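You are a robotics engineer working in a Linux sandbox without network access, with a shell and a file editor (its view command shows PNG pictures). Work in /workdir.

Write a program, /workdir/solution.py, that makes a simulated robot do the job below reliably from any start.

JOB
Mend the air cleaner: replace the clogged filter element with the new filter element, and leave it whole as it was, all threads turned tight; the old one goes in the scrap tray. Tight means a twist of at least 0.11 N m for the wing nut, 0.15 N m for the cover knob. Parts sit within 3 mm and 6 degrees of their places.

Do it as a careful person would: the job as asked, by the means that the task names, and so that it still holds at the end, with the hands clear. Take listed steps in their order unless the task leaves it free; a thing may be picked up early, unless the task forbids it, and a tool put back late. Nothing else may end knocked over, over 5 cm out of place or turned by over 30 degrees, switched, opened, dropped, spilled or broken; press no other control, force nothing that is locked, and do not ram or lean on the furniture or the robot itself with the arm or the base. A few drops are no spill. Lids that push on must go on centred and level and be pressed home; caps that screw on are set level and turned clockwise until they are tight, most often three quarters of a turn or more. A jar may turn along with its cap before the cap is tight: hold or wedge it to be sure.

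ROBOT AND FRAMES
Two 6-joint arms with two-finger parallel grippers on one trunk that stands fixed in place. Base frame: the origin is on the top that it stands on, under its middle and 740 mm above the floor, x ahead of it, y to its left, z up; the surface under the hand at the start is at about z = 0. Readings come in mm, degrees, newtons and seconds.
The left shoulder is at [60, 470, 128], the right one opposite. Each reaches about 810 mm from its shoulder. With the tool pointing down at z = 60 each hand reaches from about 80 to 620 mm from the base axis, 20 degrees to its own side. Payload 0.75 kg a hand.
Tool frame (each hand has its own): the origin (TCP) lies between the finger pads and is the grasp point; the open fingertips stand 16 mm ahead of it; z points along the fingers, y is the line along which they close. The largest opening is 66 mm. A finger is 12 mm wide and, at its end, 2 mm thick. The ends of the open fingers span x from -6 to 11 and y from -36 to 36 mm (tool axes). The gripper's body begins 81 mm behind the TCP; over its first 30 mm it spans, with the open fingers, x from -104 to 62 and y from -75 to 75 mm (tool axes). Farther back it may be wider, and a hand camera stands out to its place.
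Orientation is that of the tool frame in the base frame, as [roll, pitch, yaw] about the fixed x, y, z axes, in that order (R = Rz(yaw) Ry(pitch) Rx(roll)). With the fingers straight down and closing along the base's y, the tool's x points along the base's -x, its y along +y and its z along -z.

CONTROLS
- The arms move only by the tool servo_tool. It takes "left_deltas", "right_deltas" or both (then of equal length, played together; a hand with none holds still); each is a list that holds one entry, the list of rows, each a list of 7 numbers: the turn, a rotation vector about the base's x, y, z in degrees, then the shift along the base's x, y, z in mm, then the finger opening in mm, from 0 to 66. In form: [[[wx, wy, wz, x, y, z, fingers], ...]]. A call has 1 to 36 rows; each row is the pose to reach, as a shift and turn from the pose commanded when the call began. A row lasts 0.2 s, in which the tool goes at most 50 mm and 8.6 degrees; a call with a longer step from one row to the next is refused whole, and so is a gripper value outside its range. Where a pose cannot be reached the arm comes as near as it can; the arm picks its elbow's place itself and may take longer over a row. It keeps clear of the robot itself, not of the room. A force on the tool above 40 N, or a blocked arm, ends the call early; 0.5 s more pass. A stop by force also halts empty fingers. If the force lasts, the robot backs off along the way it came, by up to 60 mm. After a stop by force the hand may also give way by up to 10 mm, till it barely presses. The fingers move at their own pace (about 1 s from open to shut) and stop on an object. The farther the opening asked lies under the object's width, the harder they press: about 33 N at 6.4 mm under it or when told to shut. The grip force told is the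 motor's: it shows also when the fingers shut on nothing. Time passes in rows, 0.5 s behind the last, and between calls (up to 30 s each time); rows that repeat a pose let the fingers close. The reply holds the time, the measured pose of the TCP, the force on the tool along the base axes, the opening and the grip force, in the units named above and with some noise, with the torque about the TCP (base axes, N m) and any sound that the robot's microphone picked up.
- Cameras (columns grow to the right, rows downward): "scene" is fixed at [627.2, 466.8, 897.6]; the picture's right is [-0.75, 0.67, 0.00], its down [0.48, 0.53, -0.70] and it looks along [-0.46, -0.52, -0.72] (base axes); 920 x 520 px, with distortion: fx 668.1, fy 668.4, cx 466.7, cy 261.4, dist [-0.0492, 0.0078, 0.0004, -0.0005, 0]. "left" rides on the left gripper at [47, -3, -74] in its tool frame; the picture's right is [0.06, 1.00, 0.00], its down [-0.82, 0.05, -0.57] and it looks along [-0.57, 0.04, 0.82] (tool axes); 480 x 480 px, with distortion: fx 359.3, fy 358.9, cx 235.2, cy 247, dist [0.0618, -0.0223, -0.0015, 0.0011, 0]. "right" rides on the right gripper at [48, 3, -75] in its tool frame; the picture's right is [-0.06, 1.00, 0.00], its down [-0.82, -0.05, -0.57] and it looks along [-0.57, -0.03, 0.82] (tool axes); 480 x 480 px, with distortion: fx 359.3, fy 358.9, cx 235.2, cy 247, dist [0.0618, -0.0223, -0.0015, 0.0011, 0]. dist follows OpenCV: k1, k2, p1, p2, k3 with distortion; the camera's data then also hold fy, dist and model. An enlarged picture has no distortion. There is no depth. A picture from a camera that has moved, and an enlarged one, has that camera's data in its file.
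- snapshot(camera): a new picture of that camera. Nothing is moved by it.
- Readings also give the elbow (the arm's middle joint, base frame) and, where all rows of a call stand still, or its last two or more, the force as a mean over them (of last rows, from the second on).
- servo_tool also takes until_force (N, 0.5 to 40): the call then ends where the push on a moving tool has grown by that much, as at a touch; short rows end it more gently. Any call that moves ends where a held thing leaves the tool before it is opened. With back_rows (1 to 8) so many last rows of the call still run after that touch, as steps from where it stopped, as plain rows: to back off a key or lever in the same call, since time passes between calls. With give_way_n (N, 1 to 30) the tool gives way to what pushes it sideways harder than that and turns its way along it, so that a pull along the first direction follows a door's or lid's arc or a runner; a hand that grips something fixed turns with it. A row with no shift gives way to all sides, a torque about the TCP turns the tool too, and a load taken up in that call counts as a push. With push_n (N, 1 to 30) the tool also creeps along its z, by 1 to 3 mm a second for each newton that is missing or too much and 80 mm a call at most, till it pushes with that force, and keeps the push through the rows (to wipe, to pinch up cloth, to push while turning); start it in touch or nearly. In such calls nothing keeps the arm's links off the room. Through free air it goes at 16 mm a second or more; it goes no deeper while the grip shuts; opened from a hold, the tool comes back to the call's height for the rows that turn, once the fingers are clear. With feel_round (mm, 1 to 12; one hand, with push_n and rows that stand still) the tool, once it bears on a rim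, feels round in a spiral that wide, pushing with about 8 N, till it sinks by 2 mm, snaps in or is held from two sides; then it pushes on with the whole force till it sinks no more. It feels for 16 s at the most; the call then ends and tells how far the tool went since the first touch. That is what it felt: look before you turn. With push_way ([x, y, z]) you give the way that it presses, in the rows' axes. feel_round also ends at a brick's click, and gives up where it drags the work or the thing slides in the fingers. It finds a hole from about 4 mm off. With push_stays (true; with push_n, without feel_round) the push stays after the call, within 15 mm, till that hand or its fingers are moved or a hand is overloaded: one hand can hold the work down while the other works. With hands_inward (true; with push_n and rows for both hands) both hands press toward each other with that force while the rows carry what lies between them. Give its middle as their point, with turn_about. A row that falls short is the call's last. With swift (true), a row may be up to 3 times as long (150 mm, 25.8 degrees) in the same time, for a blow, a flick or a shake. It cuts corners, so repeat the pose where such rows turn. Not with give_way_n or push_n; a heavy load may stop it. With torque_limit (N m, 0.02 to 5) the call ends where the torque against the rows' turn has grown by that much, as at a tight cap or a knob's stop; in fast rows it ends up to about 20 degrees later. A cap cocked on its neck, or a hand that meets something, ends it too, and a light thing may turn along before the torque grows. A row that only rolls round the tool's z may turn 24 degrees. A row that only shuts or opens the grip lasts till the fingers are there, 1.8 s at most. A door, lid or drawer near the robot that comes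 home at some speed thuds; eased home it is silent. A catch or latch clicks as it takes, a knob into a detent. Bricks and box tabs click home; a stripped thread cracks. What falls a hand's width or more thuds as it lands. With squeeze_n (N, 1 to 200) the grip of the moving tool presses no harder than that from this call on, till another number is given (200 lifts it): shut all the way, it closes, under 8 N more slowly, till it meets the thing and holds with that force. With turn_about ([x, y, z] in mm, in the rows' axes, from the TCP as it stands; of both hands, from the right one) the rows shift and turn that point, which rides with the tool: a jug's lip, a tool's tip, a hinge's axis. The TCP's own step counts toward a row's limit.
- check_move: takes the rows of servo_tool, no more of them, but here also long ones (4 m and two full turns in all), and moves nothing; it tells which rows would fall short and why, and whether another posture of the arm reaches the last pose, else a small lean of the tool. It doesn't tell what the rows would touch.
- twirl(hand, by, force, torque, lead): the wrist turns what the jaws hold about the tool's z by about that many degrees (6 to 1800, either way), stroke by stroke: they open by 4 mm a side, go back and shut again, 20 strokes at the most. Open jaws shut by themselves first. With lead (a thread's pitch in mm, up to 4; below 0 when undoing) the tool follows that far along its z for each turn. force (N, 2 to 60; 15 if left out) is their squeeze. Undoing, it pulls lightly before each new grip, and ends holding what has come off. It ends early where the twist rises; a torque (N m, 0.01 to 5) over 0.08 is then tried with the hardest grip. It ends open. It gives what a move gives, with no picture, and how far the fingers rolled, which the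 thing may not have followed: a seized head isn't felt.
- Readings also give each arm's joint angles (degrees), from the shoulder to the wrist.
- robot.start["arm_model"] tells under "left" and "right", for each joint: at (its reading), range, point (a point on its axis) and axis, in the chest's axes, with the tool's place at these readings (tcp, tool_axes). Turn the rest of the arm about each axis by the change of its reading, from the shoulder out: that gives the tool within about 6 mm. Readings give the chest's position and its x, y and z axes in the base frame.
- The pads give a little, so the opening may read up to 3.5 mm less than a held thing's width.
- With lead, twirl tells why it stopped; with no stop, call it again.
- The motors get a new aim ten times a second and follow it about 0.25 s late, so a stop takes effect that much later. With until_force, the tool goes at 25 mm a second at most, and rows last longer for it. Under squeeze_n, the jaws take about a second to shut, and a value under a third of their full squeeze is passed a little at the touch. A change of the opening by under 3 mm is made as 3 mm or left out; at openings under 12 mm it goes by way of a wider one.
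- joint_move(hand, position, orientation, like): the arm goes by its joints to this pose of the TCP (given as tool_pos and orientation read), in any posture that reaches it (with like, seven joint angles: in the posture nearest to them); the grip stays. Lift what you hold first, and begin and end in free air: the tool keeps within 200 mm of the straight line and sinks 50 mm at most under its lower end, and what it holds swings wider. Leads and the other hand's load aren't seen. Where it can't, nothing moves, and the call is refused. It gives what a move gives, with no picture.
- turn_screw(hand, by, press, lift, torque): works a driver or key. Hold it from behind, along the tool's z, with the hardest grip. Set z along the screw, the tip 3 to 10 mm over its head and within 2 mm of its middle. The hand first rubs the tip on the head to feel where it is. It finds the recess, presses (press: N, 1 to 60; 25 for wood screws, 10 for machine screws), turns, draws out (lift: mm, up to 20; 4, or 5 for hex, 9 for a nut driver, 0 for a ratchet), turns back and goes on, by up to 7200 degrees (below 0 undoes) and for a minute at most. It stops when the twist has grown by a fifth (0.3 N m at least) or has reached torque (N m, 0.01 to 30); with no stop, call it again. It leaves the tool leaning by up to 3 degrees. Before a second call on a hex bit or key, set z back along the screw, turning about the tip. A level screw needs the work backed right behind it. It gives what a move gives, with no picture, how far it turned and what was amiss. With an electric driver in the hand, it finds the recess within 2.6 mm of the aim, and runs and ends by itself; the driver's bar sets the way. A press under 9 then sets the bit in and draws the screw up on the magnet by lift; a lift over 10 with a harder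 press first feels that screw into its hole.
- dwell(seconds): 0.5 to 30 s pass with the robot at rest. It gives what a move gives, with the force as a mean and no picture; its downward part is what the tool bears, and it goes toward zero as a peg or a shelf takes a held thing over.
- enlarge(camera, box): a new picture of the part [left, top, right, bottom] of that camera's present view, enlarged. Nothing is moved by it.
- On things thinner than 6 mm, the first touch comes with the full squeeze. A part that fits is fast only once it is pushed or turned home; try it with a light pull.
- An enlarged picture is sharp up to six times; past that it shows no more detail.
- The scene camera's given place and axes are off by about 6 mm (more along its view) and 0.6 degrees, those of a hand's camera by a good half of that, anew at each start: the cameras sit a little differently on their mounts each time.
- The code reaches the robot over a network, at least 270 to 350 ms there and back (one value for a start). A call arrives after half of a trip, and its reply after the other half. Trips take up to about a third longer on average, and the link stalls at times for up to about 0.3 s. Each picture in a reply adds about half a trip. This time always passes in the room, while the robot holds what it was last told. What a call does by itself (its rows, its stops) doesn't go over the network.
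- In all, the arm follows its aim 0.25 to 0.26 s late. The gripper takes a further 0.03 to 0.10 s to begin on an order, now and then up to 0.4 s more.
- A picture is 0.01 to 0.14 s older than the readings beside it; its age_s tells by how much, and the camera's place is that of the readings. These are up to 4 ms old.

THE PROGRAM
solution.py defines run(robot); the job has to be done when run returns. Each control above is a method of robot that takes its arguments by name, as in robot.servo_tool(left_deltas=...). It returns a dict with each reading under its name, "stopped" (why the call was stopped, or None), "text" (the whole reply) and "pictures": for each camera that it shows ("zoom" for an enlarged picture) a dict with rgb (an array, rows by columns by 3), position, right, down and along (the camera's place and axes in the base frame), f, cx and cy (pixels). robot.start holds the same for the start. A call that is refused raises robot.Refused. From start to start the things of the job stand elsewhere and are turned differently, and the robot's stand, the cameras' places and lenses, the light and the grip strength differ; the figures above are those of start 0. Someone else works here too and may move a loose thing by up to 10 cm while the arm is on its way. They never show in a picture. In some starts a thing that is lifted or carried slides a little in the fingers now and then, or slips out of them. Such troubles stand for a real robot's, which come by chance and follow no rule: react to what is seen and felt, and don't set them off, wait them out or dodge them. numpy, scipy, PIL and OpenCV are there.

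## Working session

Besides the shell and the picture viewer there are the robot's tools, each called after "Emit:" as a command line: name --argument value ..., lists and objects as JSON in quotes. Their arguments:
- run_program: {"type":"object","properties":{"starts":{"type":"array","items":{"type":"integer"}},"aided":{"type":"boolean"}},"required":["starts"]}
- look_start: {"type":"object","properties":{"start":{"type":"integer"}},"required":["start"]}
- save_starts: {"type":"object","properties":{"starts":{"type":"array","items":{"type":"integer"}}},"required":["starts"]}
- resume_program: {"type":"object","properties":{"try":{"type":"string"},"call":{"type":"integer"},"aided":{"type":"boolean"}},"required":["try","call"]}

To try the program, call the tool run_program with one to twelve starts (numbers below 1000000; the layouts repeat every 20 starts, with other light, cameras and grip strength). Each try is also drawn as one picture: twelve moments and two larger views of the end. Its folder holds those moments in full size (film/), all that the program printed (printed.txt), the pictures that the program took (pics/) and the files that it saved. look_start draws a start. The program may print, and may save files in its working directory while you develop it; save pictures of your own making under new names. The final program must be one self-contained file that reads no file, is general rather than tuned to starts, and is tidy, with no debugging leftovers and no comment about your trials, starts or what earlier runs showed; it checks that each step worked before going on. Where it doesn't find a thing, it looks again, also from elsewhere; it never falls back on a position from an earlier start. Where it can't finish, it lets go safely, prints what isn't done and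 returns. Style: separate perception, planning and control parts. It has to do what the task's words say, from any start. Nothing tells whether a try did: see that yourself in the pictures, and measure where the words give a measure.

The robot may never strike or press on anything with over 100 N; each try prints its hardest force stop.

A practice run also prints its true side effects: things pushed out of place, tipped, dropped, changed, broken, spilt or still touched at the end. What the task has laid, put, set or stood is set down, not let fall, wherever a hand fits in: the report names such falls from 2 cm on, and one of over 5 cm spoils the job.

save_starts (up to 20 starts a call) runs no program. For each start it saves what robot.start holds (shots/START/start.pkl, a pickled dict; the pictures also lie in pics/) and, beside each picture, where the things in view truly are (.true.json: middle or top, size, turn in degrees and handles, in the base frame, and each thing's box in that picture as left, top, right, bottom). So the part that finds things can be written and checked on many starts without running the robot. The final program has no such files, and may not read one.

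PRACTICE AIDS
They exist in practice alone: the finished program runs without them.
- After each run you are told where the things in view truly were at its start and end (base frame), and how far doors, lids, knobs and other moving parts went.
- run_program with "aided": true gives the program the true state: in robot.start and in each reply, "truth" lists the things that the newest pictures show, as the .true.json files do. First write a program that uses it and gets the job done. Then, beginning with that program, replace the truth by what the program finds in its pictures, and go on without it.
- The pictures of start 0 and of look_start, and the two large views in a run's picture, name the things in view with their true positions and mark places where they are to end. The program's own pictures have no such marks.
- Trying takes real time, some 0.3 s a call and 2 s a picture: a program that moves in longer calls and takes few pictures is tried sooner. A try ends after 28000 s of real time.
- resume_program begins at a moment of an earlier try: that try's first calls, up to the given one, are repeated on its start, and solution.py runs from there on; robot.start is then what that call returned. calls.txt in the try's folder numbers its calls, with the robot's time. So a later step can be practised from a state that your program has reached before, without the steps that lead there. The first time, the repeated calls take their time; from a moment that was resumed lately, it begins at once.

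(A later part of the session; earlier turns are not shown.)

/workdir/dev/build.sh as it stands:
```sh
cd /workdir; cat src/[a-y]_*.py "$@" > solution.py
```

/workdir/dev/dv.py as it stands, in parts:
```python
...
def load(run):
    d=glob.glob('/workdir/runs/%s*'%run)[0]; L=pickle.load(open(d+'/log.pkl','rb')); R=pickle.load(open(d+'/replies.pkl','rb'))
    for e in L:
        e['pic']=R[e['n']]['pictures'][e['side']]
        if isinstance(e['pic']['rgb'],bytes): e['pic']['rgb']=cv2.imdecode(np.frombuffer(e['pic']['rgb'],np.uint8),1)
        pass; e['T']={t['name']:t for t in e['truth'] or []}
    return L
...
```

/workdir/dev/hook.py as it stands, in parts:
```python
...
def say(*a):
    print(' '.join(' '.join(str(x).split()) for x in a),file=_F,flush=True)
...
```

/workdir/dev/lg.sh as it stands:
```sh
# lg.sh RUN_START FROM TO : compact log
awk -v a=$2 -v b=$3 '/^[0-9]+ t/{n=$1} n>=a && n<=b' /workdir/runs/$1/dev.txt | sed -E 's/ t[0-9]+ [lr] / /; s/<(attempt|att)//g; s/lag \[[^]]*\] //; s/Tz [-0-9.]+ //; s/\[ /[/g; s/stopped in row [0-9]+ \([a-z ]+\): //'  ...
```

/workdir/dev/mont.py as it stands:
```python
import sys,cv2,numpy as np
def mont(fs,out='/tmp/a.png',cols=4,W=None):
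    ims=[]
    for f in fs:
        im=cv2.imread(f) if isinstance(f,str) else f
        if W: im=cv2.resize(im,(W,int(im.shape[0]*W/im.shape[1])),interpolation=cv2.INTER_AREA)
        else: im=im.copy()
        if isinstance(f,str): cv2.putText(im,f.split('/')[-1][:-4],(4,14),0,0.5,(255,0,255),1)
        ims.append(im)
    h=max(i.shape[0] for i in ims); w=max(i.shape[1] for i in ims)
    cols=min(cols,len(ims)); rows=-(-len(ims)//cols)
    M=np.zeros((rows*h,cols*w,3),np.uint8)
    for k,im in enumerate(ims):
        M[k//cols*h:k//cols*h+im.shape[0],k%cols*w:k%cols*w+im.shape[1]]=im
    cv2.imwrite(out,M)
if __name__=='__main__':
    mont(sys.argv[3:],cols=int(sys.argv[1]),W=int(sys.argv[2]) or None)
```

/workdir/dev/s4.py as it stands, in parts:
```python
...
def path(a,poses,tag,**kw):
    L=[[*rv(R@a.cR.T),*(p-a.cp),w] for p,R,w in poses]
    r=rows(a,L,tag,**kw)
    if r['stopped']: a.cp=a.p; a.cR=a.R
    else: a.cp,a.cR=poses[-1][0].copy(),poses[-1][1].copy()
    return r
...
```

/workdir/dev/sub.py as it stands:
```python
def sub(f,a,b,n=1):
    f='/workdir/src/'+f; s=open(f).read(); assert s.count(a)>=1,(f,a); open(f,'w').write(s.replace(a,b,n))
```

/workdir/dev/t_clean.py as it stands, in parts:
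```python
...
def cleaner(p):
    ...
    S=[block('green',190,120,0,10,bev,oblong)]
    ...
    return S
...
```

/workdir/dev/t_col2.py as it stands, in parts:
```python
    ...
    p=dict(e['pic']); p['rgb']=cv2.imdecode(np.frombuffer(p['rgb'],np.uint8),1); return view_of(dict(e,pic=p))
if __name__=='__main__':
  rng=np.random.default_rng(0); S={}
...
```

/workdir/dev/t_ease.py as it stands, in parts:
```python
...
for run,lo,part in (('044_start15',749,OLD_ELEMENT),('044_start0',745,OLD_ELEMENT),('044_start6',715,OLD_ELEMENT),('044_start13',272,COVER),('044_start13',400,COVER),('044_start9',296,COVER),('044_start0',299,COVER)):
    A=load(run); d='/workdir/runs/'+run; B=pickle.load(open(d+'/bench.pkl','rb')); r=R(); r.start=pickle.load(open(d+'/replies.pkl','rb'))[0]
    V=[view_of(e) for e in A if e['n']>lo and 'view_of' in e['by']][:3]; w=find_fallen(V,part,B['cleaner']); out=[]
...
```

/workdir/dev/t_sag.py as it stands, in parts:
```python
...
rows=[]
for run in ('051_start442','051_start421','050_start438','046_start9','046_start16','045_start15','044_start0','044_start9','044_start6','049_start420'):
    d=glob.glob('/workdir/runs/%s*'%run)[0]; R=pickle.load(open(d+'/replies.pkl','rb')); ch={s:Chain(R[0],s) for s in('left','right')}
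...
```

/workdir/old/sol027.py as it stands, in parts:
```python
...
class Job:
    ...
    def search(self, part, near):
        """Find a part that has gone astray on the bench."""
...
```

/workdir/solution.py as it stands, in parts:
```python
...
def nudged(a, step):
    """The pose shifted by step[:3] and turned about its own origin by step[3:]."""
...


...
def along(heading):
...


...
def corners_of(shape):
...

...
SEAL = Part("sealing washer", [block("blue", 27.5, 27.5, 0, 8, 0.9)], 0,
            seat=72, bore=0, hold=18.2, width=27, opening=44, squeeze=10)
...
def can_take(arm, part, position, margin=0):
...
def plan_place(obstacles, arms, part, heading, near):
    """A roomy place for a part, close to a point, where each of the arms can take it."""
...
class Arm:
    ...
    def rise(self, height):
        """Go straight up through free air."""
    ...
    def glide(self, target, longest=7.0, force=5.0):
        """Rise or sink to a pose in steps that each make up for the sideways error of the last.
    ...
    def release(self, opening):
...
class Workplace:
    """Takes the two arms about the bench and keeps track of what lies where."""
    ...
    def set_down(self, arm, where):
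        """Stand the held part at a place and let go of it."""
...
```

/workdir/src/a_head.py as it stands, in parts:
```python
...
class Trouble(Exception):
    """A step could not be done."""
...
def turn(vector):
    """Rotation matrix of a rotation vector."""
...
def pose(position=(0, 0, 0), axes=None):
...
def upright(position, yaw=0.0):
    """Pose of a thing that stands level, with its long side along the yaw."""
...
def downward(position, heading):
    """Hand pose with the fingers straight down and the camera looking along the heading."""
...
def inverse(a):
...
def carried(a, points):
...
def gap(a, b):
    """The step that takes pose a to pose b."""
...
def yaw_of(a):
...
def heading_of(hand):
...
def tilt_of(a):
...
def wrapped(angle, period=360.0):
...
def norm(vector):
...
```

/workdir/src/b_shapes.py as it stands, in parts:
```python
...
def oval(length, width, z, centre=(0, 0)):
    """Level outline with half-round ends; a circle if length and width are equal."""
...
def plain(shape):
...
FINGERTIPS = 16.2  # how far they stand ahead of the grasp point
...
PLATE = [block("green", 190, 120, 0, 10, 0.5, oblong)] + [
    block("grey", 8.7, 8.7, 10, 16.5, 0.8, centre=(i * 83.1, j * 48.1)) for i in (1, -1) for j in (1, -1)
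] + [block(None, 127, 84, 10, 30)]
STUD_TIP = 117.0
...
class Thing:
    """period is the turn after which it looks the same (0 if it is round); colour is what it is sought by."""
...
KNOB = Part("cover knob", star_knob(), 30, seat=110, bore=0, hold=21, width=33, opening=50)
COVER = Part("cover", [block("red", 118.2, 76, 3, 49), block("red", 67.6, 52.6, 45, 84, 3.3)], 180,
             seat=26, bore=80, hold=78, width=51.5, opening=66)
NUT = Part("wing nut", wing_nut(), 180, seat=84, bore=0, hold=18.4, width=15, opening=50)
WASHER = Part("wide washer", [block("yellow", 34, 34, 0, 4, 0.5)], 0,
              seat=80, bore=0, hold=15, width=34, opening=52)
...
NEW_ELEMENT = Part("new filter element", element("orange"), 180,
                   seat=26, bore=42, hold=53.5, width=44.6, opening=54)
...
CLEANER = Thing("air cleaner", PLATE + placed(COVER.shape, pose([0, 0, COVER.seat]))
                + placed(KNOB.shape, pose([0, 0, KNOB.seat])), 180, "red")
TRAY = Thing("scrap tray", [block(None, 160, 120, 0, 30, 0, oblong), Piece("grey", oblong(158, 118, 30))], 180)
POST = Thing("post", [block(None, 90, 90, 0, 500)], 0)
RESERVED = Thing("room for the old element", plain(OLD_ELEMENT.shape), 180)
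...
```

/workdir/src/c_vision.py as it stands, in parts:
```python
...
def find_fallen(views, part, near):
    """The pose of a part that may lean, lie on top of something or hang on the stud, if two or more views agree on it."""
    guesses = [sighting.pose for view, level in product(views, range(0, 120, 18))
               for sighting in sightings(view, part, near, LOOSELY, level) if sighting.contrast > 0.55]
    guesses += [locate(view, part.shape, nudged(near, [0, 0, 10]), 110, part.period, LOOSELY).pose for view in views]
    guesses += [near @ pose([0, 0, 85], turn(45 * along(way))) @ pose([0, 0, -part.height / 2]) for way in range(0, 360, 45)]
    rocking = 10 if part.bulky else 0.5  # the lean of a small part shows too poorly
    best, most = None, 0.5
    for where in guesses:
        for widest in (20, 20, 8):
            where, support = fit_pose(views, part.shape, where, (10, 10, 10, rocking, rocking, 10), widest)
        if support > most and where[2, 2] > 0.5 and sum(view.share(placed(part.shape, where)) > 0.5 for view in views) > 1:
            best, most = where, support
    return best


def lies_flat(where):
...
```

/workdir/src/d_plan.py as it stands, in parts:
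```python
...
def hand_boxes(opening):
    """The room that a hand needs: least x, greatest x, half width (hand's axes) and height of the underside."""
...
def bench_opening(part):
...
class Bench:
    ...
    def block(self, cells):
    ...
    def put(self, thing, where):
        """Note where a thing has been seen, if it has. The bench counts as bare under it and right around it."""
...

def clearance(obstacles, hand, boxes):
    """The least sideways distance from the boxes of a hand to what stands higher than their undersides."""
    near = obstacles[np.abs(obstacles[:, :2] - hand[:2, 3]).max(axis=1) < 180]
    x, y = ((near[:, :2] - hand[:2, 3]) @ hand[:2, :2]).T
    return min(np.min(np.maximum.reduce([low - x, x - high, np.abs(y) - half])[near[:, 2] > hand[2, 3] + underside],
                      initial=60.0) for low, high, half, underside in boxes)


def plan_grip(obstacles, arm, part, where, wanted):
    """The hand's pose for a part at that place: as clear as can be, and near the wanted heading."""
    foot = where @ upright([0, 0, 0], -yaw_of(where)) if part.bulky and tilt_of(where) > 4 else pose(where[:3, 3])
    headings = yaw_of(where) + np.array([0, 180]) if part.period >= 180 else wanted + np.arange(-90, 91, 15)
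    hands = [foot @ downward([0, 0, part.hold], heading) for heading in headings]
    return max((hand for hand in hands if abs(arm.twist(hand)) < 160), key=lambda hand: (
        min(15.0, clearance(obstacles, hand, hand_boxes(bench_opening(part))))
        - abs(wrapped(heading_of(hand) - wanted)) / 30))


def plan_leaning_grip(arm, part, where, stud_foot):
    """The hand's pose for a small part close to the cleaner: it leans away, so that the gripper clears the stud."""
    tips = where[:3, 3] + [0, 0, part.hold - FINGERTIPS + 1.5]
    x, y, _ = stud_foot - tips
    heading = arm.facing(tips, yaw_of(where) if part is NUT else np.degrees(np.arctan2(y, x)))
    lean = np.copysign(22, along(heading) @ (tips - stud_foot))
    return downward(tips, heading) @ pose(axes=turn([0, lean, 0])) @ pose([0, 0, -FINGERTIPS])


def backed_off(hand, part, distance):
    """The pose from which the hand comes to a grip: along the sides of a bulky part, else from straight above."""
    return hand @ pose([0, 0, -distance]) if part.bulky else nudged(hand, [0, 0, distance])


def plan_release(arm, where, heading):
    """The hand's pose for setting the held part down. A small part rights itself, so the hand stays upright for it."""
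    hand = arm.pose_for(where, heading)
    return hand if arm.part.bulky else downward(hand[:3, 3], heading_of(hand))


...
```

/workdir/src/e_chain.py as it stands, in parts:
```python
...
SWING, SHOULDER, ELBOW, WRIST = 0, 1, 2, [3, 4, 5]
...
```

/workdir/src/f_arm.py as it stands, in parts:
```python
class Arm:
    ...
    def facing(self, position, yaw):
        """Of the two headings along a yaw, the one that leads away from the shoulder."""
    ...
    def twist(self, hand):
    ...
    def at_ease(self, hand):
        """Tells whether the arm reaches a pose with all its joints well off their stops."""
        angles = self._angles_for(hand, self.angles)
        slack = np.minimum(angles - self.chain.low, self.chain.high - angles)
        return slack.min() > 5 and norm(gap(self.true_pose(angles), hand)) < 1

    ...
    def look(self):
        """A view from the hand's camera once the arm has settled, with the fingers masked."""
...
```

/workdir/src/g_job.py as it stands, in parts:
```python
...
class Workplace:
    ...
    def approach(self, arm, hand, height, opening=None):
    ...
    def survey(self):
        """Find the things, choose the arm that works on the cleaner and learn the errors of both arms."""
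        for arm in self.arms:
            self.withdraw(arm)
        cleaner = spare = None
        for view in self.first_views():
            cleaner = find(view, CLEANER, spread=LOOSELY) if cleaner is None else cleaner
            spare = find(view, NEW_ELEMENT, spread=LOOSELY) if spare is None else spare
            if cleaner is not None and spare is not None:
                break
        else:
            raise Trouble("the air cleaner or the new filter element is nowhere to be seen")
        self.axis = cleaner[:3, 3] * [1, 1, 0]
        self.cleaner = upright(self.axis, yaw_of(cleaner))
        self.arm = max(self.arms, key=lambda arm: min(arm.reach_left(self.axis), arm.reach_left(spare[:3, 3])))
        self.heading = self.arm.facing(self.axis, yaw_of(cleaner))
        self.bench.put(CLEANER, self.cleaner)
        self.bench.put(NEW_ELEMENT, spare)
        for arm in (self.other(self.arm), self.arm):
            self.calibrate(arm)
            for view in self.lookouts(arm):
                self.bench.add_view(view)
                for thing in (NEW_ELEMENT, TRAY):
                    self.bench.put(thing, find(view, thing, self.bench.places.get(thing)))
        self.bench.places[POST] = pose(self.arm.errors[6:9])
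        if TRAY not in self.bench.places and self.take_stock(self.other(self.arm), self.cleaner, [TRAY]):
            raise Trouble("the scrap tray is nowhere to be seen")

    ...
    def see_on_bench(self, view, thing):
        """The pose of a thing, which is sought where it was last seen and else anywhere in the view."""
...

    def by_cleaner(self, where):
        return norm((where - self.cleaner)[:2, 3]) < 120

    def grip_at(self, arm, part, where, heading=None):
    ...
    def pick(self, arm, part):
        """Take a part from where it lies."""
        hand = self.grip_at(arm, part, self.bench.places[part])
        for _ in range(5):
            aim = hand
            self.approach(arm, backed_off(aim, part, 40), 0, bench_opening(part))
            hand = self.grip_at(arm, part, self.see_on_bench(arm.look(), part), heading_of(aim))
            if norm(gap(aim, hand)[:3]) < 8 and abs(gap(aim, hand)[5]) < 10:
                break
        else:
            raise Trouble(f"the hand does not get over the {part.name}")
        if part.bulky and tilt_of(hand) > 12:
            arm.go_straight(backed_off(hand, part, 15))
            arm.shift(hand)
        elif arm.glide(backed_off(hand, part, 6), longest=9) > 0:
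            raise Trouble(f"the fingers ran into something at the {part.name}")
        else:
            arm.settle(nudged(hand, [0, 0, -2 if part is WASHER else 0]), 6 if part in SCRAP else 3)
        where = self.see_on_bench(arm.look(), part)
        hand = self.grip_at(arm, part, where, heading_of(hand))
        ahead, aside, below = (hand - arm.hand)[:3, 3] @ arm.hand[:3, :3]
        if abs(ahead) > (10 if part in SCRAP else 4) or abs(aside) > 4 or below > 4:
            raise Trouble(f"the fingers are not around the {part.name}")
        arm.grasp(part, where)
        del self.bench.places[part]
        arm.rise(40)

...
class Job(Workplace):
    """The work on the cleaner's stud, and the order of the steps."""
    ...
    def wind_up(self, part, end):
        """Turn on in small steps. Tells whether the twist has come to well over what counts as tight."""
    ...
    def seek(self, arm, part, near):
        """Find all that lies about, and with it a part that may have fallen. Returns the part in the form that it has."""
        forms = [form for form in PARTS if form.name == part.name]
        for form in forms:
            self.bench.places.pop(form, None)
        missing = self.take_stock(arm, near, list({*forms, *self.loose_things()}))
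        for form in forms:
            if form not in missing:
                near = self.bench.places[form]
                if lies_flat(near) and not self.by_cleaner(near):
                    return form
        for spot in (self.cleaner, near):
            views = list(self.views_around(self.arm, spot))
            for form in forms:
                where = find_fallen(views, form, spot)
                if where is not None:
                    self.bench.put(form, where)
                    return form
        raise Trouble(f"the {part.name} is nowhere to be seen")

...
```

```bash
cd /workdir; cat > dev/t_end.py <<'E'
import sys,glob,re,numpy as np
for d in sorted(glob.glob('/workdir/runs/%s_*'%sys.argv[1])):
    step=None; T={}; E={}
    for l in open(d+'/dev.txt'):
        if l.startswith('=== STEP'): step=' '.join(l.split(' call')[0].split()[2:])
        m=re.search(r'wind<wind_up.*Tz ([-\d.]+)',l)
        if m: T[step]=max(T.get(step,0),float(m[1]))
        m=re.match(r'END (.*?) \[(.*?)\] yaw (\S+) tilt (\S+)',l)
        if m: E[m[1]]=(np.array(m[2].split(),float),float(m[3]),m[4])
    print(d[-8:],' '.join('%s %.2f'%(k[8:],v) for k,v in T.items()),'|',' '.join('%s r%.1f z%.0f t%s'%(k.split()[0] if 'cover' not in k else k[-5:],np.hypot(*v[0][:2]),v[0][2],v[2]) for k,v in E.items()))
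E
python dev/t_end.py 052
```

```text
start407 wing nut 0.31 cover knob 0.42 | new r1.4 z49 t0 foam r0.0 z43 t0 sealing r1.0 z76 t0 wide r1.0 z82 t0 wing r0.0 z93 t0 cover r1.0 z68 t0  knob r0.0 z121 t0
start412 wing nut 0.36 cover knob 0.42 | new r1.0 z49 t0 foam r1.0 z43 t0 sealing r1.0 z76 t0 wide r1.0 z82 t0 wing r0.0 z93 t0 cover r1.0 z68 t0  knob r0.0 z121 t0
start413 wing nut 0.33 cover knob 0.34 | new r1.0 z49 t0 foam r1.4 z43 t0 sealing r0.0 z76 t0 wide r1.0 z82 t0 wing r0.0 z93 t0 cover r0.0 z68 t0  knob r0.0 z121 t0
start414 wing nut 0.28 cover knob 0.40 | new r1.4 z49 t0 foam r0.0 z43 t0 sealing r1.0 z76 t0 wide r0.0 z82 t0 wing r0.0 z93 t0 cover r1.0 z68 t0  knob r0.0 z121 t0
start415 wing nut 0.33 cover knob 0.35 | new r1.0 z49 t0 foam r0.0 z43 t0 sealing r1.0 z76 t0 wide r1.0 z82 t0 wing r0.0 z93 t0 cover r1.0 z68 t0  knob r0.0 z121 t0
start416 wing nut 0.31 cover knob 0.34 | new r1.0 z49 t0 foam r1.0 z43 t0 sealing r0.0 z76 t0 wide r1.0 z82 t0 wing r0.0 z93 t0 cover r0.0 z68 t0  knob r0.0 z121 t0
start417 wing nut 0.33 cover knob 0.36 | new r1.0 z49 t0 foam r1.0 z43 t0 sealing r1.0 z76 t0 wide r0.0 z82 t0 wing r0.0 z93 t0 cover r1.0 z68 t0  knob r0.0 z121 t0
start418 wing nut 0.35 cover knob 0.37 | new r0.0 z49 t0 foam r1.4 z43 t0 sealing r1.0 z76 t0 wide r1.0 z82 t0 wing r0.0 z93 t0 cover r1.0 z68 t0  knob r0.0 z121 t0
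start419 wing nut 0.32 cover knob 0.36 | new r1.0 z49 t0 foam r1.0 z43 t0 sealing r1.0 z76 t0 wide r1.0 z82 t0 wing r0.0 z93 t0 cover r1.0 z68 t0  knob r0.0 z121 t0
start422 wing nut 0.32 cover knob 0.42 | new r1.0 z49 t0 foam r1.0 z43 t0 sealing r1.4 z76 t0 wide r0.0 z82 t0 wing r0.0 z93 t0 cover r0.0 z68 t0  knob r0.0 z121 t0
start424 wing nut 0.32 cover knob 0.44 | new r1.4 z49 t0 foam r1.0 z43 t0 sealing r0.0 z76 t0 wide r0.0 z82 t0 wing r0.0 z93 t0 cover r1.0 z68 t0  knob r0.0 z121 t0
start426 wing nut 0.34 cover knob 0.37 | new r1.4 z49 t0 foam r0.0 z43 t0 sealing r0.0 z76 t0 wide r0.0 z82 t0 wing r0.0 z93 t0 cover r0.0 z68 t0  knob r0.0 z121 t0
```

```bash
cd /workdir; sh dev/lg.sh 052_start418 452 486 150 | grep -v sightings | head -60
```

```text
452 glide<follows_pull<unscrew [177.9 120.5 112. ] h84 tl0.4 F [2 -1 -7] w 14.4  
453 glide<follows_pull<unscrew [178. 120.2 113.6] h84 tl0.3 F [1 -2 -7] w 14.4  
454 glide<follows_pull<unscrew [178.1 120.3 114. ] h84 tl0.3 F [1 -2 -12] w 14.4  
455 relax<release<unscrew [178.1 120.2 115.3] h84 tl0.2 F [1 -4 0] w 14.4  
456 grip<release<unscrew [178.4 119.7 115.1] h84 tl0.4 F [2 -7 1] w 50.4  
457 travel<grasp_to_turn<unscrew [177.6 122.6 121.6] h-96 tl0.2 F [2 -6 -2] w 50.4  
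SEE wing nut sight_on_stud<see_on_stud c0.74 s0.83 v0.89 [179.3 122. 91.6] moved [0.8 0.8 0.8 -0.1 0.1 -34.8] ERR [0.9 0.8 0.3] yaw 0.2 tilt 0.1/0
460 travel<grasp_to_turn<unscrew [177.8 122.4 124.9] h-106 tl0.1 F [-2 8 -2] w 50.4  
461 grip<grasp_to_turn<unscrew [177.2 121.5 125. ] h-106 tl0.2 F [-3 7 -2] w 23.4  
462 glide<grasp_to_turn<unscrew [178.5 121.4 121.8] h-106 tl0.0 F [1 -2 4] w 23.4  
463 glide<grasp_to_turn<unscrew [178.3 122.3 118.8] h-106 tl0.1 F [0 -1 5] w 23.4  
464 glide<grasp_to_turn<unscrew [178.4 121.4 115. ] h-106 tl0.2 F [0 -2 5] w 23.4  
465 glide<grasp_to_turn<unscrew [177.6 121.7 111.9] h-106 tl0.4 F [0 -2 5] w 23.4  
466 glide<grasp_to_turn<unscrew [178.4 121.9 108.8] h-106 tl0.2 F [1 -2 5] w 23.4  
467 grip<grasp<grasp_to_turn [179.7 122.1 107.7] h-106 tl0.2 F [0 3 2] w 14.4  
468 roll<unscrew<remove [179. 122.3 108. ] h-83 tl0.5 F [0 5 -4] w 15.9 the force on the tool passed its limit at 40 N (the readings are from after th
!!! TROUBLE unscrew<remove<do_next_step the hand was stopped while it turned the wing nut
469 glide<lift_off<free_hand [179.1 120.8 117.5] h-81 tl1.0 F [0 0 -7] w 15.0  
470 glide<lift_off<free_hand [179.4 121.3 127.1] h-82 tl1.2 F [0 0 -7] w 15.0  
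471 glide<lift_off<free_hand [178.8 120.7 137.7] h-82 tl1.4 F [-1 0 -6] w 15.0  
472 glide<lift_off<free_hand [179.5 121.1 146. ] h-82 tl1.7 F [0 -1 -6] w 15.0  
473 travel<fly<view_from [53.4 242.3 225. ] h-90 tl1.1 F [0 -7 3] w 15.0  
474 ANCHOR moved [-1.1 3.6 -4.2 0.9 -0. -1.7] adrift False lag [0.18 -0.63 -0.08 0.12 0.04 -0.32]
477 travel<fly<approach [50. 179.1 60. ] h-90 tl0.5 F [0 -2 4] w 15.0  
478 hover<approach<set_down [50.3 180. 50.7] h-90 tl0.3 F [0 0 4] w 15.0  
479 hover<approach<set_down [50.4 181.3 44. ] h-90 tl0.2 F [0 -2 4] w 15.0  
480 hover<approach<set_down [50.1 181.2 36.8] h-90 tl0.2 F [1 -2 4] w 15.0  
SEE wing nut see_held<set_down c0.87 s0.96 v0.49 [49.8 182.2 22.2] moved [-0.2 2.1 2.6 0.3 -0.1 -18.7] ERR [1.4 1.2 -0.2] yaw 1.0 tilt 0.4/0
SEE wing nut see_held<set_down c0.87 s0.95 v0.49 [49.8 182. 21.9] moved [-0.2 1.9 2.3 0.1 -0. -18.8] ERR [1.4 1. -0.5] yaw 0.9 tilt 0.2/0
483 glide<set_down<park [49.9 179.3 31.5] h-90 tl0.2 F [0 -2 5] w 15.0  
484 glide<set_down<park [50.8 178.1 26.1] h-90 tl0.7 F [1 -2 3] w 15.0  
485 glide<set_down<park [50.4 178.7 21.9] h-90 tl0.6 F [0 -2 4] w 15.0  
486 glide<set_down<park [50.3 178.2 19.2] h-90 tl0.6 F [0 -2 4] w 15.0  
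```

```bash
cd /workdir; grep -n "STEP install wide washer" -A420 runs/052_start422/dev.txt | grep -v -E "sightings<find|sight_on_stud|ANCHOR|travel<fly|hover<app|find_fallen" | sed -E 's/^[0-9]+-//; s/ t[0-9]+ ([lr]) / \1 /; s/lag \[[^]]*\] //; s/Tz [-0-9.]+ //; s/\[ /[/g' | cut -c1-175 | head -64
```

```text
705:=== STEP install wide washer call 771 t 1033.3
SEE wide washer see_on_bench<pick c0.00 s0.00 v0.00 [259.8 -60.3 -1.8] moved [0. 0. 0. 0. 0. 0.] 
!!! TROUBLE see_on_bench<pick<fetch<install the wide washer is not where it was
SEE wide washer see_on_bench<pick c0.90 s0.97 v1.00 [245.8 -123.8 -0.4] moved [-0.5 1.9 -3.7 0. 0. 0.3] ERR [-0.6 0.9 -0.4] yaw 0.0 tilt 4.7/0
811 r glide<pick<move_to_room [246.2 -120.8 61.4] h1 tl21.7 F [-7 -2 18] w 57.8  
!!! TROUBLE pick<move_to_room<recover<do_next_step the fingers ran into something at the wide washer
SEE wide washer see_on_bench<pick c0.89 s0.97 v1.00 [245.9 -123.8 -0.8] moved [-0.4 1.8 -3.7 -0. 0. -0.3] ERR [-0.3 0.8 -0.9] yaw 0.0 tilt 5.3/0
851 r glide<pick<move_to_room [248.6 -122.4 54.8] h1 tl22.7 F [-6 -4 10] w 57.8  
852 r glide<pick<move_to_room [252.8 -123. 45. ] h3 tl21.9 F [1 2 5] w 57.8  
853 r glide<pick<move_to_room [252.9 -123.8 36.6] h3 tl21.8 F [2 2 5] w 57.8  
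854 r glide<pick<move_to_room [252.9 -123.6 29.4] h2 tl21.7 F [1 1 5] w 57.8  
855 r glide<pick<move_to_room [249.8 -120.7 25.2] h2 tl22.0 F [0 2 10] w 57.8  
!!! TROUBLE pick<move_to_room<recover<do_next_step the fingers ran into something at the wide washer
SEE wide washer see_on_bench<pick c0.91 s0.93 v1.00 [246.2 -123.9 -0.1] moved [-0.3 1.7 -2.5 0. 0. 0.4] ERR [-0.1 0.8 -0.1] yaw 0.0 tilt 5.2/0
895 r glide<pick<move_to_room [252.4 -123.4 48. ] h3 tl22.5 F [1 2 4] w 57.8  
896 r glide<pick<move_to_room [252.2 -123. 38.9] h3 tl22.5 F [2 2 4] w 57.8  
897 r glide<pick<move_to_room [252.5 -122.8 30.2] h3 tl22.4 F [1 2 4] w 57.8  
898 r glide<pick<move_to_room [250.7 -121.4 25.5] h2 tl22.2 F [0 2 10] w 57.8  
!!! TROUBLE pick<move_to_room<recover<do_next_step the fingers ran into something at the wide washer
SEE wide washer see_on_bench<pick c0.91 s0.88 v1.00 [246.1 -123.4 0.1] moved [0. 2.5 -3.4 -0. 0. -0.1] ERR [-0.2 1.3 0.1] yaw 0.0 tilt 5.1/0
929 r glide<pick<move_to_room [253.2 -124.1 50.5] h3 tl21.8 F [2 1 4] w 57.8  
930 r glide<pick<move_to_room [252.7 -123.2 43.2] h3 tl22.0 F [2 2 4] w 57.8  
931 r glide<pick<move_to_room [252.3 -122.9 35.7] h3 tl22.2 F [2 2 4] w 57.8  
932 r glide<pick<move_to_room [252.1 -122.8 28.5] h3 tl22.2 F [1 1 4] w 57.8  
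933 r glide<pick<move_to_room [251.4 -120.9 25.3] h2 tl22.3 F [1 2 8] w 57.8  
934 r glide<pick<move_to_room [250.5 -121.4 20.8] h3 tl21.9 F [0 3 8] w 57.8  
935 r glide<settle<pick [252.2 -123.3 17.5] h2 tl21.5 F [0 1 5] w 57.8  
936 r glide<settle<pick [252.5 -122.5 15.8] h2 tl21.3 F [2 2 5] w 57.8  
937 r glide<settle<pick [252.1 -122.7 14.2] h3 tl21.6 F [-3 -4 7] w 57.6  
938 r glide<settle<pick [252.1 -122.6 14.1] h3 tl21.6 F [-2 -1 7] w 57.6  
SEE wide washer see_on_bench<pick c0.90 s0.96 v1.00 [245.8 -123.2 -1.3] moved [-0.3 0.1 -1.4 -0.2 -0. -1.6] ERR [-0.5 1.4 -1.3] yaw 0.0 tilt 5.2/0
941 r grip<grasp<pick [252.7 -122.1 14. ] h2 tl21.5 F [3 4 7] w 32.7  
942 r go_straight<rise<pick [253.2 -123.1 53.6] h2 tl21.3 F [0 -1 -7] w 32.7  
SEE wide washer see_held<set_down c0.89 s0.94 v0.80 [258.6 -79.5 17.3] moved [1.5 -2.6 -1.6 1.4 1.3 -1.4] ERR [-0.1 -0.5 -1.8] yaw 0.0 tilt 18.1/21
SEE wide washer see_held<set_down c0.89 s0.96 v0.80 [258.7 -79.6 17.5] moved [1.6 -2.7 -1.4 -0.2 0.4 -1.7] ERR [-0. -0.6 -1.6] yaw 0.0 tilt 16.2/21
952 r glide<set_down<park [255.5 -73.6 30.1] h120 tl0.4 F [1 2 3] w 32.7  
953 r glide<set_down<park [256.1 -72.5 23.3] h120 tl0.5 F [2 3 4] w 32.7  
954 r glide<set_down<park [255.3 -72.2 22.5] h121 tl0.7 F [0 -1 6] w 32.7  
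955 r glide<set_down<park [255.7 -71.8 21.6] h121 tl0.5 F [0 2 7] w 32.8  
956 r glide<set_down<park [255.3 -71.4 20.6] h121 tl0.6 F [1 3 6] w 32.8  
957 r glide<set_down<park [255.2 -71.5 20.2] h121 tl0.6 F [1 0 6] w 32.8  
958 r glide<set_down<park [254.9 -71. 19. ] h121 tl0.6 F [1 2 7] w 32.8  
959 r glide<set_down<park [255.3 -71.8 16.4] h121 tl0.6 F [1 4 6] w 32.8  
960 r glide<set_down<park [255.4 -71.9 15.8] h121 tl0.6 F [0 3 6] w 32.8  
961 r glide<set_down<park [255.4 -71.9 15.5] h121 tl0.6 F [0 2 10] w 32.8  
962 r relax<release<set_down [255.4 -72.2 15.6] h121 tl0.6 F [-1 -1 -3] w 32.8  
963 r grip<release<set_down [256. -72.4 15.8] h121 tl0.6 F [2 6 -1] w 57.8  
964 r go_straight<rise<set_down [256.9 -73.6 56.6] h121 tl0.5 F [0 1 -6] w 57.8  
SEE wide washer see_on_bench<set_down c0.92 s0.85 v1.00 [258.5 -77.2 -0.7] moved [1. -2.1 -0.7 -0. 0. -0.2] ERR [0.6 -0.7 -0.7] yaw 0.0 tilt 0.0/0
SEE wide washer see_on_bench<pick c0.91 s0.88 v1.00 [258.3 -76.9 -1.3] moved [-0.3 0.3 -0.6 -0. 0. -1.8] ERR [0.3 -0.4 -1.3] yaw 0.0 tilt 0.0/0
976 r glide<pick<fetch [258.7 -76.6 48.9] h121 tl0.2 F [2 2 4] w 57.8  
977 r glide<pick<fetch [258.6 -77. 42.3] h121 tl0.2 F [1 2 4] w 57.8  
978 r glide<pick<fetch [258.5 -76.8 35.5] h121 tl0.2 F [1 2 4] w 57.8  
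979 r glide<pick<fetch [258.8 -76.6 28.6] h121 tl0.2 F [0 1 4] w 57.8  
980 r glide<pick<fetch [258.3 -76.9 21. ] h121 tl0.2 F [0 1 4] w 57.8  
981 r glide<pick<fetch [258.1 -77.4 19.4] h121 tl0.2 F [1 2 4] w 57.8  
982 r glide<settle<pick [258.2 -77.3 16.3] h121 tl0.2 F [0 0 3] w 57.8  
983 r glide<settle<pick [258.2 -76.7 15.3] h121 tl0.3 F [0 3 4] w 57.8  
984 r glide<settle<pick [257.7 -77.9 13.7] h121 tl0.2 F [1 2 2] w 57.8  
985 r glide<settle<pick [257.8 -77.9 13.4] h121 tl0.2 F [0 1 10] w 58.0  
986 r relax<settle<pick [257.8 -78. 13.5] h121 tl0.2 F [0 0 -2] w 57.8  
SEE wide washer see_on_bench<pick c0.93 s0.93 v1.00 [258.1 -77.4 -1.4] moved [-0.2 -0.5 -0.1 0. 0.1 0.2] ERR [0.1 -0.9 -1.4] yaw 0.0 tilt 0.1/0
989 r grip<grasp<pick [257.8 -77.8 13.9] h121 tl0.2 F [0 -1 0] w 32.8  
990 r go_straight<rise<pick [258.1 -78.5 55.1] h120 tl0.1 F [0 0 -6] w 32.8  
```

```bash
cd /workdir; cat > dev/t_moved.py <<'E'
import sys,re; sys.path.insert(0,'/workdir/dev')
from dv import *
def outline(t):
    l,w=t['size'][:2]; return carried(upright(t['centre'],t['yaw']),oval(max(l,w),min(l,w),0))[:,:2]
for d in sorted(sum([glob.glob('/workdir/runs/%s_*'%r) for r in ('036','037','038','039','048','052')],[])):
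    txt=open(d+'/dev.txt').read()
    L=pickle.load(open(d+'/log.pkl','rb')); last={}; held={}
    drops=set(re.findall(r'TROUBLE \S+ the (.*) left the fingers',txt))
    grasps=[int(n) for n in re.findall(r'^(\d+) t\d+ . grip<grasp<pick',txt,re.M)]
    ax=None
    for e in L:
        for t in e['truth'] or []:
            k=t['name']; c=np.array(t['centre'])
            if ax is None and 'cleaner cover' in k: ax=c[:2]
            on=t.get('foot_top_z',[9])[0]<1.5
            if k in last and on and last[k][2] and norm(c-last[k][0]['centre'])>12 and not any(last[k][1]<g<e['n'] for g in grasps) and k not in drops and k!='scrap':
                o=outline(t); gaps={j:np.min(np.linalg.norm(o[:,None]-outline(v[0])[None],axis=2)) for j,v in last.items() if j!=k and v[2] and j not in('scrap','leaflet')}
                j=min(gaps,key=gaps.get) if gaps else None
                print(d.split('/')[-1],k,'by %.0f'%norm(c-last[k][0]['centre']),'turn %.0f'%wrapped(t['yaw']-last[k][0]['yaw']),'axis %.0f->%.0f'%(norm(np.array(last[k][0]['centre'][:2])-ax),norm(c[:2]-ax)),'nearest',j,'%.0f'%gaps.get(j,0))
            last[k]=(t,e['n'],on)
E
python dev/t_moved.py
```

```text
Traceback (most recent call last):
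  File "/workdir/dev/t_moved.py", line 13, in <module>
    k=t['name']; c=np.array(t['centre'])
                            ~^^^^^^^^^^
KeyError: 'centre'
```

```bash
cd /workdir; sed -i "s/            k=t\['name'\]; c=/            if 'centre' not in t: continue\n            k=t['name']; c=/" dev/t_moved.py; python dev/t_moved.py
```

```text
036_start10 new filter element by 96 turn -3 axis 199->245 nearest wing nut 64
036_start17 air cleaner cover by 78 turn 0 axis 140->211 nearest clogged filter element 62
036_start18 air cleaner cover by 73 turn 1 axis 162->110 nearest clogged filter element 111
037_start18 wide washer by 52 turn 0 axis 180->147 nearest wing nut 61
037_start19 new filter element by 78 turn 1 axis 153->175 nearest clogged filter element 32
038_start111 new filter element by 77 turn 0 axis 288->331 nearest wide washer 71
038_start113 clogged filter element by 74 turn 0 axis 120->126 nearest scrap tray 100
038_start115 wing nut by 62 turn 3 axis 129->191 nearest clogged filter element 85
039_start201 wing nut by 80 turn -4 axis 167->238 nearest cover knob 58
039_start206 cover knob by 76 turn 4 axis 155->154 nearest clogged filter element 135
039_start210 new filter element by 95 turn 3 axis 204->297 nearest sealing washer 133
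039_start218 new filter element by 66 turn 3 axis 153->150 nearest air cleaner cover 22
048_start404 new filter element by 60 turn 6 axis 220->278 nearest wing nut 65
048_start408 air cleaner cover by 55 turn 0 axis 191->171 nearest cover knob 119
048_start411 sealing washer by 52 turn 1 axis 231->212 nearest cover knob 32
052_start412 wide washer by 50 turn 0 axis 263->312 nearest wing nut 96
052_start419 air cleaner cover by 85 turn -1 axis 192->213 nearest cover knob 78
052_start422 wide washer by 67 turn -1 axis 147->115 nearest air cleaner cover 14
052_start422 air cleaner cover by 17 turn -2 axis 190->206 nearest wide washer 41
052_start426 cover knob by 70 turn 5 axis 154->162 nearest clogged filter element 269
```

```bash
cd /workdir; cp -r src old/src_052
cat > /tmp/e.py <<'E'
import sys,re; sys.path.insert(0,'/workdir/dev')
from sub import sub
s=open('/workdir/src/d_plan.py').read()
a=s.index('def clearance('); b=s.index('def backed_off(')
s=s[:a]+'''def clearance(obstacles, hand, boxes):
    """The least sideways distance from the boxes of a hand to the points that lie higher than their undersides."""
    x, y, z = carried(inverse(hand), obstacles[np.abs(obstacles[:, :2] - hand[:2, 3]).max(axis=1) < 180]).T
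    return min(np.min(np.maximum.reduce([low - x, x - high, np.abs(y) - half])[-z > underside], initial=60.0)
               for low, high, half, underside in boxes)


def footing(part, where):
    """What a grip has to follow of a part's pose: not the yaw of a round part, nor a tilt that shows poorly."""
    if part.bulky and tilt_of(where) > 4:
        return where
    return upright(where[:3, 3], yaw_of(where) if part.period >= 180 else 0)


def plan_grip(obstacles, arm, part, where, wanted, leans):
    """The hand's pose for a part: as clear as can be, near the wanted heading, and leaning only where it has to."""
    near = obstacles[(np.abs(obstacles[:, :2] - where[:2, 3]).max(axis=1) < 200) & (obstacles[:, 2] > where[2, 3] + 3)]
    layers = np.vstack([np.minimum(near[near[:, 2] > z], [np.inf, np.inf, z + 15]) for z in range(0, 220, 15)])
    choices = []
    for spin, lean in product((0, 180) if part.period >= 180 else wanted + np.arange(-180, 180, 15), leans):
        tips = footing(part, where) @ downward([0, 0, part.hold - FINGERTIPS + abs(lean) / 15], spin)
        hand = tips @ pose(axes=turn([0, lean, 0])) @ pose([0, 0, -FINGERTIPS])
        free = min(15.0, clearance(layers, hand, hand_boxes(bench_opening(part))))
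        merit = free + 4 * min(0, free - 2) - abs(wrapped(heading_of(hand) - wanted)) / 30 - 14 * (lean != 0)
        choices.append((merit, hand))
    hands = [hand for _, hand in sorted(choices, key=lambda choice: -choice[0]) if abs(arm.twist(hand)) < 160]
    return next((hand for hand in hands if can_come_to(arm, part, hand)), hands[0])


'''+s[b:]
open('/workdir/src/d_plan.py','w').write(s)
sub('d_plan.py','''def plan_release(''','''def can_come_to(arm, part, hand):
    return arm.at_ease(hand) and arm.at_ease(backed_off(hand, part, 60))


def plan_release(''')
sub('b_shapes.py','''TRAY = Thing(''','''OPEN_CLEANER = Thing("open air cleaner", plain(PLATE) + [
    block(None, 96, 58, 26, 72), block(None, 34, 34, 72, 84), block(None, 8, 8, 84, STUD_TIP)], 180)
TRAY = Thing(''')
sub('g_job.py','''        self.bench.put(CLEANER, self.cleaner)
''','''        self.bench.put(CLEANER, self.cleaner)
        self.bench.put(OPEN_CLEANER, self.cleaner)
''')
s=open('/workdir/src/g_job.py').read()
a=s.index('    def by_cleaner('); b=s.index('        if part.bulky and tilt_of(hand) > 12:')
s=s[:a]+'''    def grip_at(self, arm, part, where):
        heading = arm.facing(self.axis, self.heading) + (part.period < 180) * (0, 45, -45)[self.setbacks % 3]
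        obstacles = self.bench.obstacles(part, RESERVED, CLEANER if COVER in self.bench.places else None)
        return plan_grip(obstacles, arm, part, where, heading, [0] if arm.part else [0, -22, 22])

    def pick(self, arm, part):
        """Take a part from where it lies."""
        for _ in range(5):
            aim = self.grip_at(arm, part, self.bench.places[part])
            grip = inverse(footing(part, self.bench.places[part])) @ aim
            self.approach(arm, backed_off(aim, part, 40), 0, bench_opening(part))
            hand = footing(part, self.see_on_bench(arm.look(), part)) @ grip
            if norm(gap(aim, hand)[:3]) < 8 and abs(gap(aim, hand)[5]) < 10:
                break
        else:
            raise Trouble(f"the hand does not get over the {part.name}")
'''+s[b:]
open('/workdir/src/g_job.py','w').write(s)
sub('g_job.py','''        hand = self.grip_at(arm, part, where, heading_of(hand))
        ahead, aside, below = (hand - arm.hand)[:3, 3] @ arm.hand[:3, :3]
''','''        ahead, aside, below = (inverse(arm.hand) @ footing(part, where) @ grip)[:3, 3]
''')
sub('g_job.py','''            hand = self.grip_at(arm, part, self.bench.places[part])
            if arm.at_ease(hand) and arm.at_ease(backed_off(hand, part, 60)):
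''','''            if can_come_to(arm, part, self.grip_at(arm, part, self.bench.places[part])):
''')
sub('g_job.py','''if lies_flat(near) and not self.by_cleaner(near):''','''if lies_flat(near) and norm((near - self.cleaner)[:2, 3]) > 120:  # else it may lie on the plate''')
sub('f_arm.py','''        """Tells whether the arm reaches a pose with all its joints well off their stops."""''','''        """Tells whether the arm reaches a pose with all its joints well off their stops and the wrist bent."""''')
sub('f_arm.py','''        return slack.min() > 5 and norm''','''        return slack.min() > 5 and abs(angles[WRIST[1]]) > 10 and norm''')
sub('c_vision.py','''    rocking = 10 if part.bulky else 0.5  # the lean of a small part shows too poorly
    best, most = None, 0.5
    for where in guesses:
''','''    rocking = 10 if part.bulky else 0.3  # the lean of a small part shows too poorly
    best, most = None, 0.5
    for guess in guesses:
        where = guess if part.bulky else upright(guess[:3, 3], yaw_of(guess))
''')
E
python /tmp/e.py; grep -n "by_cleaner\|plan_leaning" src/* dev/*.py | head
cat > /tmp/v.py <<'E'
import sys,time; sys.path.insert(0,'/workdir/dev')
from dv import *
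class Rb: pass
def job(run):
    d='/workdir/runs/'+run; R=pickle.load(open(d+'/replies.pkl','rb')); B=pickle.load(open(d+'/bench.pkl','rb')); r=Rb(); r.start=R[0]; j=Job(r)
    for a,e in zip(j.arms,B['errors']): a.errors=e
    j.cleaner=B['cleaner']; j.axis=j.cleaner[:3,3]; j.arm=j.arms[int(yaw_of(upright([0,0,0],R[0]['truth'][[t['name'] for t in R[0]['truth']].index('air cleaner cover')]['yaw']))>0)]
    j.heading=j.arm.facing(j.axis,yaw_of(j.cleaner)); j.bench.bare=B['bare']; j.bench.put(CLEANER,j.cleaner); j.bench.put(OPEN_CLEANER,j.cleaner); j.bench.places[POST]=pose(j.arm.errors[6:9]); j.R=R
    return j
def show(j,part,where,arm=None):
    arm=arm or j.arm; j.bench.put(part,where); t0=time.time(); h=j.grip_at(arm,part,where)
    ob=j.bench.obstacles(part,CLEANER if COVER in j.bench.places else None); ob=ob[ob[:,2]>where[2,3]+3]
    lay=np.vstack([np.minimum(ob[ob[:,2]>z],[np.inf,np.inf,z+15]) for z in range(0,220,15)])
    print(part.name,where[:3,3],'-> heading %.0f (wanted %.0f) tilt %.0f free %.0f ease %s %.2fs'%(heading_of(h),j.heading,tilt_of(h),clearance(lay,h,hand_boxes(bench_opening(part))),can_come_to(arm,part,h),time.time()-t0)); del j.bench.places[part]
if __name__=='__main__':
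    j=job('052_start422'); L=load('052_start422'); e=[e for e in L if e['n']<810 and 'air cleaner cover' in e['T']][-1]; t=e['T']['air cleaner cover']; print(t)
    j.bench.put(COVER,e['frame']@upright([*t['centre'][:2],0],t['yaw'])); show(j,WASHER,pose([245.8,-123.8,0]))
    j=job('051_start445'); show(j,KNOB,j.cleaner@pose([-64,-78,0])); show(j,KNOB,j.cleaner@pose([64,78,0])); show(j,KNOB,j.cleaner@pose([81,0,12]))
    j.bench.put(COVER,j.cleaner@pose([-160,-60,0]))
    for p in ([80,10,12],[-80,10,12],[0,80,0],[30,-85,0],[110,0,0],[0,-48,12],[-160,0,0],[-85,-60,0]):
        for part in (WASHER,NUT): show(j,part,j.cleaner@upright(p,40))
    j=job('051_start442'); L=load('051_start442'); w=[s[2] for e in L if e['n']==931 for s in e['seen']][0]; j.bench.put(COVER,pose([300,-160,0]))
    show(j,NEW_ELEMENT,w)
E
cp /tmp/v.py dev/t_grip.py; python dev/t_grip.py
```

```text
{'name': 'air cleaner cover', 'centre': [288.0, -183.0, 42.0], 'size': [118.0, 76.0, 84.0], 'yaw': 90.0, 'tilt': 0, 'foot_top_z': [0.0, 84.0]}
wide washer [ 245.8 -123.8    0. ] -> heading -44 (wanted 91) tilt 0 free 4 ease True 0.11s
cover knob [89.38 63.13  0.  ] -> heading 45 (wanted 90) tilt 22 free -14 ease True 0.12s
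cover knob [244.41 -66.04   0.  ] -> heading -0 (wanted 90) tilt 22 free 9 ease True 0.07s
cover knob [166.29 -82.45  12.  ] -> heading 90 (wanted 90) tilt 22 free 5 ease True 0.08s
wide washer [176.29 -81.53  12.  ] -> heading 120 (wanted 90) tilt 22 free 3 ease True 0.08s
wing nut [176.29 -81.53  12.  ] -> heading 130 (wanted 90) tilt 22 free 3 ease True 0.05s
wide washer [177.5   78.47  12.  ] -> heading 45 (wanted 90) tilt 0 free -6 ease True 0.10s
wing nut [177.5   78.47  12.  ] -> heading 130 (wanted 90) tilt 0 free -13 ease True 0.05s
wide washer [246.9   -2.06   0.  ] -> heading -0 (wanted 90) tilt 22 free 9 ease True 0.07s
wing nut [246.9   -2.06   0.  ] -> heading 130 (wanted 90) tilt 22 free -2 ease True 0.05s
wide washer [ 81.67 -30.81   0.  ] -> heading -60 (wanted 90) tilt 22 free -12 ease True 0.09s
wing nut [ 81.67 -30.81   0.  ] -> heading -50 (wanted 90) tilt 22 free -10 ease True 0.05s
wide washer [ 166.07 -111.45    0.  ] -> heading 90 (wanted 90) tilt 22 free 9 ease True 0.08s
wing nut [ 166.07 -111.45    0.  ] -> heading -50 (wanted 90) tilt 0 free -6 ease True 0.05s
wide washer [118.9   -1.09  12.  ] -> heading 45 (wanted 90) tilt 22 free -22 ease True 0.09s
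wing nut [118.9   -1.09  12.  ] -> heading 130 (wanted 90) tilt 0 free -35 ease True 0.05s
wide washer [168.11 158.54   0.  ] -> heading -45 (wanted 90) tilt 22 free -13 ease True 0.19s
wing nut [168.11 158.54   0.  ] -> heading 130 (wanted 90) tilt 22 free -14 ease True 0.05s
wide washer [107.54  83.99   0.  ] -> heading 90 (wanted 90) tilt 0 free -12 ease True 0.11s
wing nut [107.54  83.99   0.  ] -> heading -50 (wanted 90) tilt 0 free -22 ease True 0.05s
new filter element [140.1  -96.32  66.45] -> heading 96 (wanted 91) tilt 30 free 11 ease True 0.06s
```

```bash
cd /workdir; cat > dev/m_crowd.py <<'E'
SALT=0
SPOT={}; RNG=[]; MOVED=[]
def choose(rng):
    RNG[:]=[rng]; part=(KNOB,NUT,WASHER,SEAL)[rng.integers(4)]
    k=rng.integers(3); s,t=rng.choice([-1,1],2); r=part.width/2+(12 if part is NUT else 0)+8
    SPOT[part]=[(s*rng.uniform(82,88),t*rng.uniform(0,22),10),(s*rng.uniform(0,70),t*(63+r+rng.uniform(0,12)),0),(s*(98+r),t*rng.uniform(0,30),0)][k]
    say('!!! DROP SPOTS',[(p.name,np.round(v).tolist()) for p,v in SPOT.items()]); return []
_park=Workplace.park
def crowd(s,arm):
    part=arm.part; rng=RNG[0]
    if part.bulky or part in MOVED: return _park(s,arm)
    ob=s.bench.obstacles(); l,w,_=np.ptp(corners_of(part.shape),axis=0)
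    for _ in range(3000):
        p=s.axis+np.r_[rng.uniform(-260,260,2),0]; wh=upright(p,s.heading+rng.uniform(-60,60))
        if not can_take(arm,part,p,8): continue
        d=np.linalg.norm(ob[:,:2]-p[:2],axis=1)-l/2
        if not 8<d[(ob[:,2]>20)&(ob[:,2]<200)].min()<26 or d.min()<8 or d[ob[:,2]>200].min()<60: continue
        h=s.grip_at(arm,part,wh)
        if clearance(ob,h,hand_boxes(bench_opening(part)))>2: break
    else: return _park(s,arm)
    say('!!! DROP crowd',part.name,np.round(carried(inverse(s.cleaner),p)),'gap',round(d.min()),'heading',round(heading_of(h))); MOVED.append(part)
    s.set_down(arm,wh)
def park(s,arm):
    part=arm.part
    if part not in SPOT or not can_take(arm,part,carried(s.cleaner,SPOT[part])): return crowd(s,arm)
    v=SPOT.pop(part); p=carried(s.cleaner,v); d=s.axis-p; h=arm.facing(p,np.degrees(np.arctan2(d[1],d[0])))
    hand=downward(p+[0,0,part.hold+8],h); lean=np.copysign(22,along(h)@-d); hand=hand@pose([0,0,10])@pose(axes=turn([0,lean,0]))@pose([0,0,-10])
    ob=s.bench.obstacles(CLEANER,OPEN_CLEANER)
    if not arm.at_ease(nudged(hand,[0,0,60])) or np.linalg.norm(ob[:,:2]-p[:2],axis=1).min()<55: say('!!! DROP skipped',part.name); return crowd(s,arm)
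    s.approach(arm,hand,30)
    if arm.fell_short: say('!!! DROP skipped',part.name); return crowd(s,arm)
    MOVED.append(part); arm.glide(hand); arm.release(part.width+14); arm.rise(60); say('!!! DROPPED',part.name,np.round(v)); raise Trouble('the %s left the fingers'%part.name)
Workplace.park=park
_inst=Job.install; FORGOT=[]
def install(s,part):
    if part in MOVED and part not in FORGOT and part in s.bench.places and RNG[0].random()<.6:
        w=s.bench.places.pop(part); s.bench.places[part]=plan_place(s.bench.obstacles(),[s.arm],part,s.heading,w[:3,3]); say('!!! DROP forgot',part.name,round(norm((w-s.bench.places[part])[:2,3])))
    FORGOT.append(part); return _inst(s,part)
Job.install=install
E
sh dev/build.sh dev/hook.py dev/slip2.py dev/m_crowd.py; python -c "import ast;ast.parse(open('solution.py').read())"
```

```text
(no output)
```

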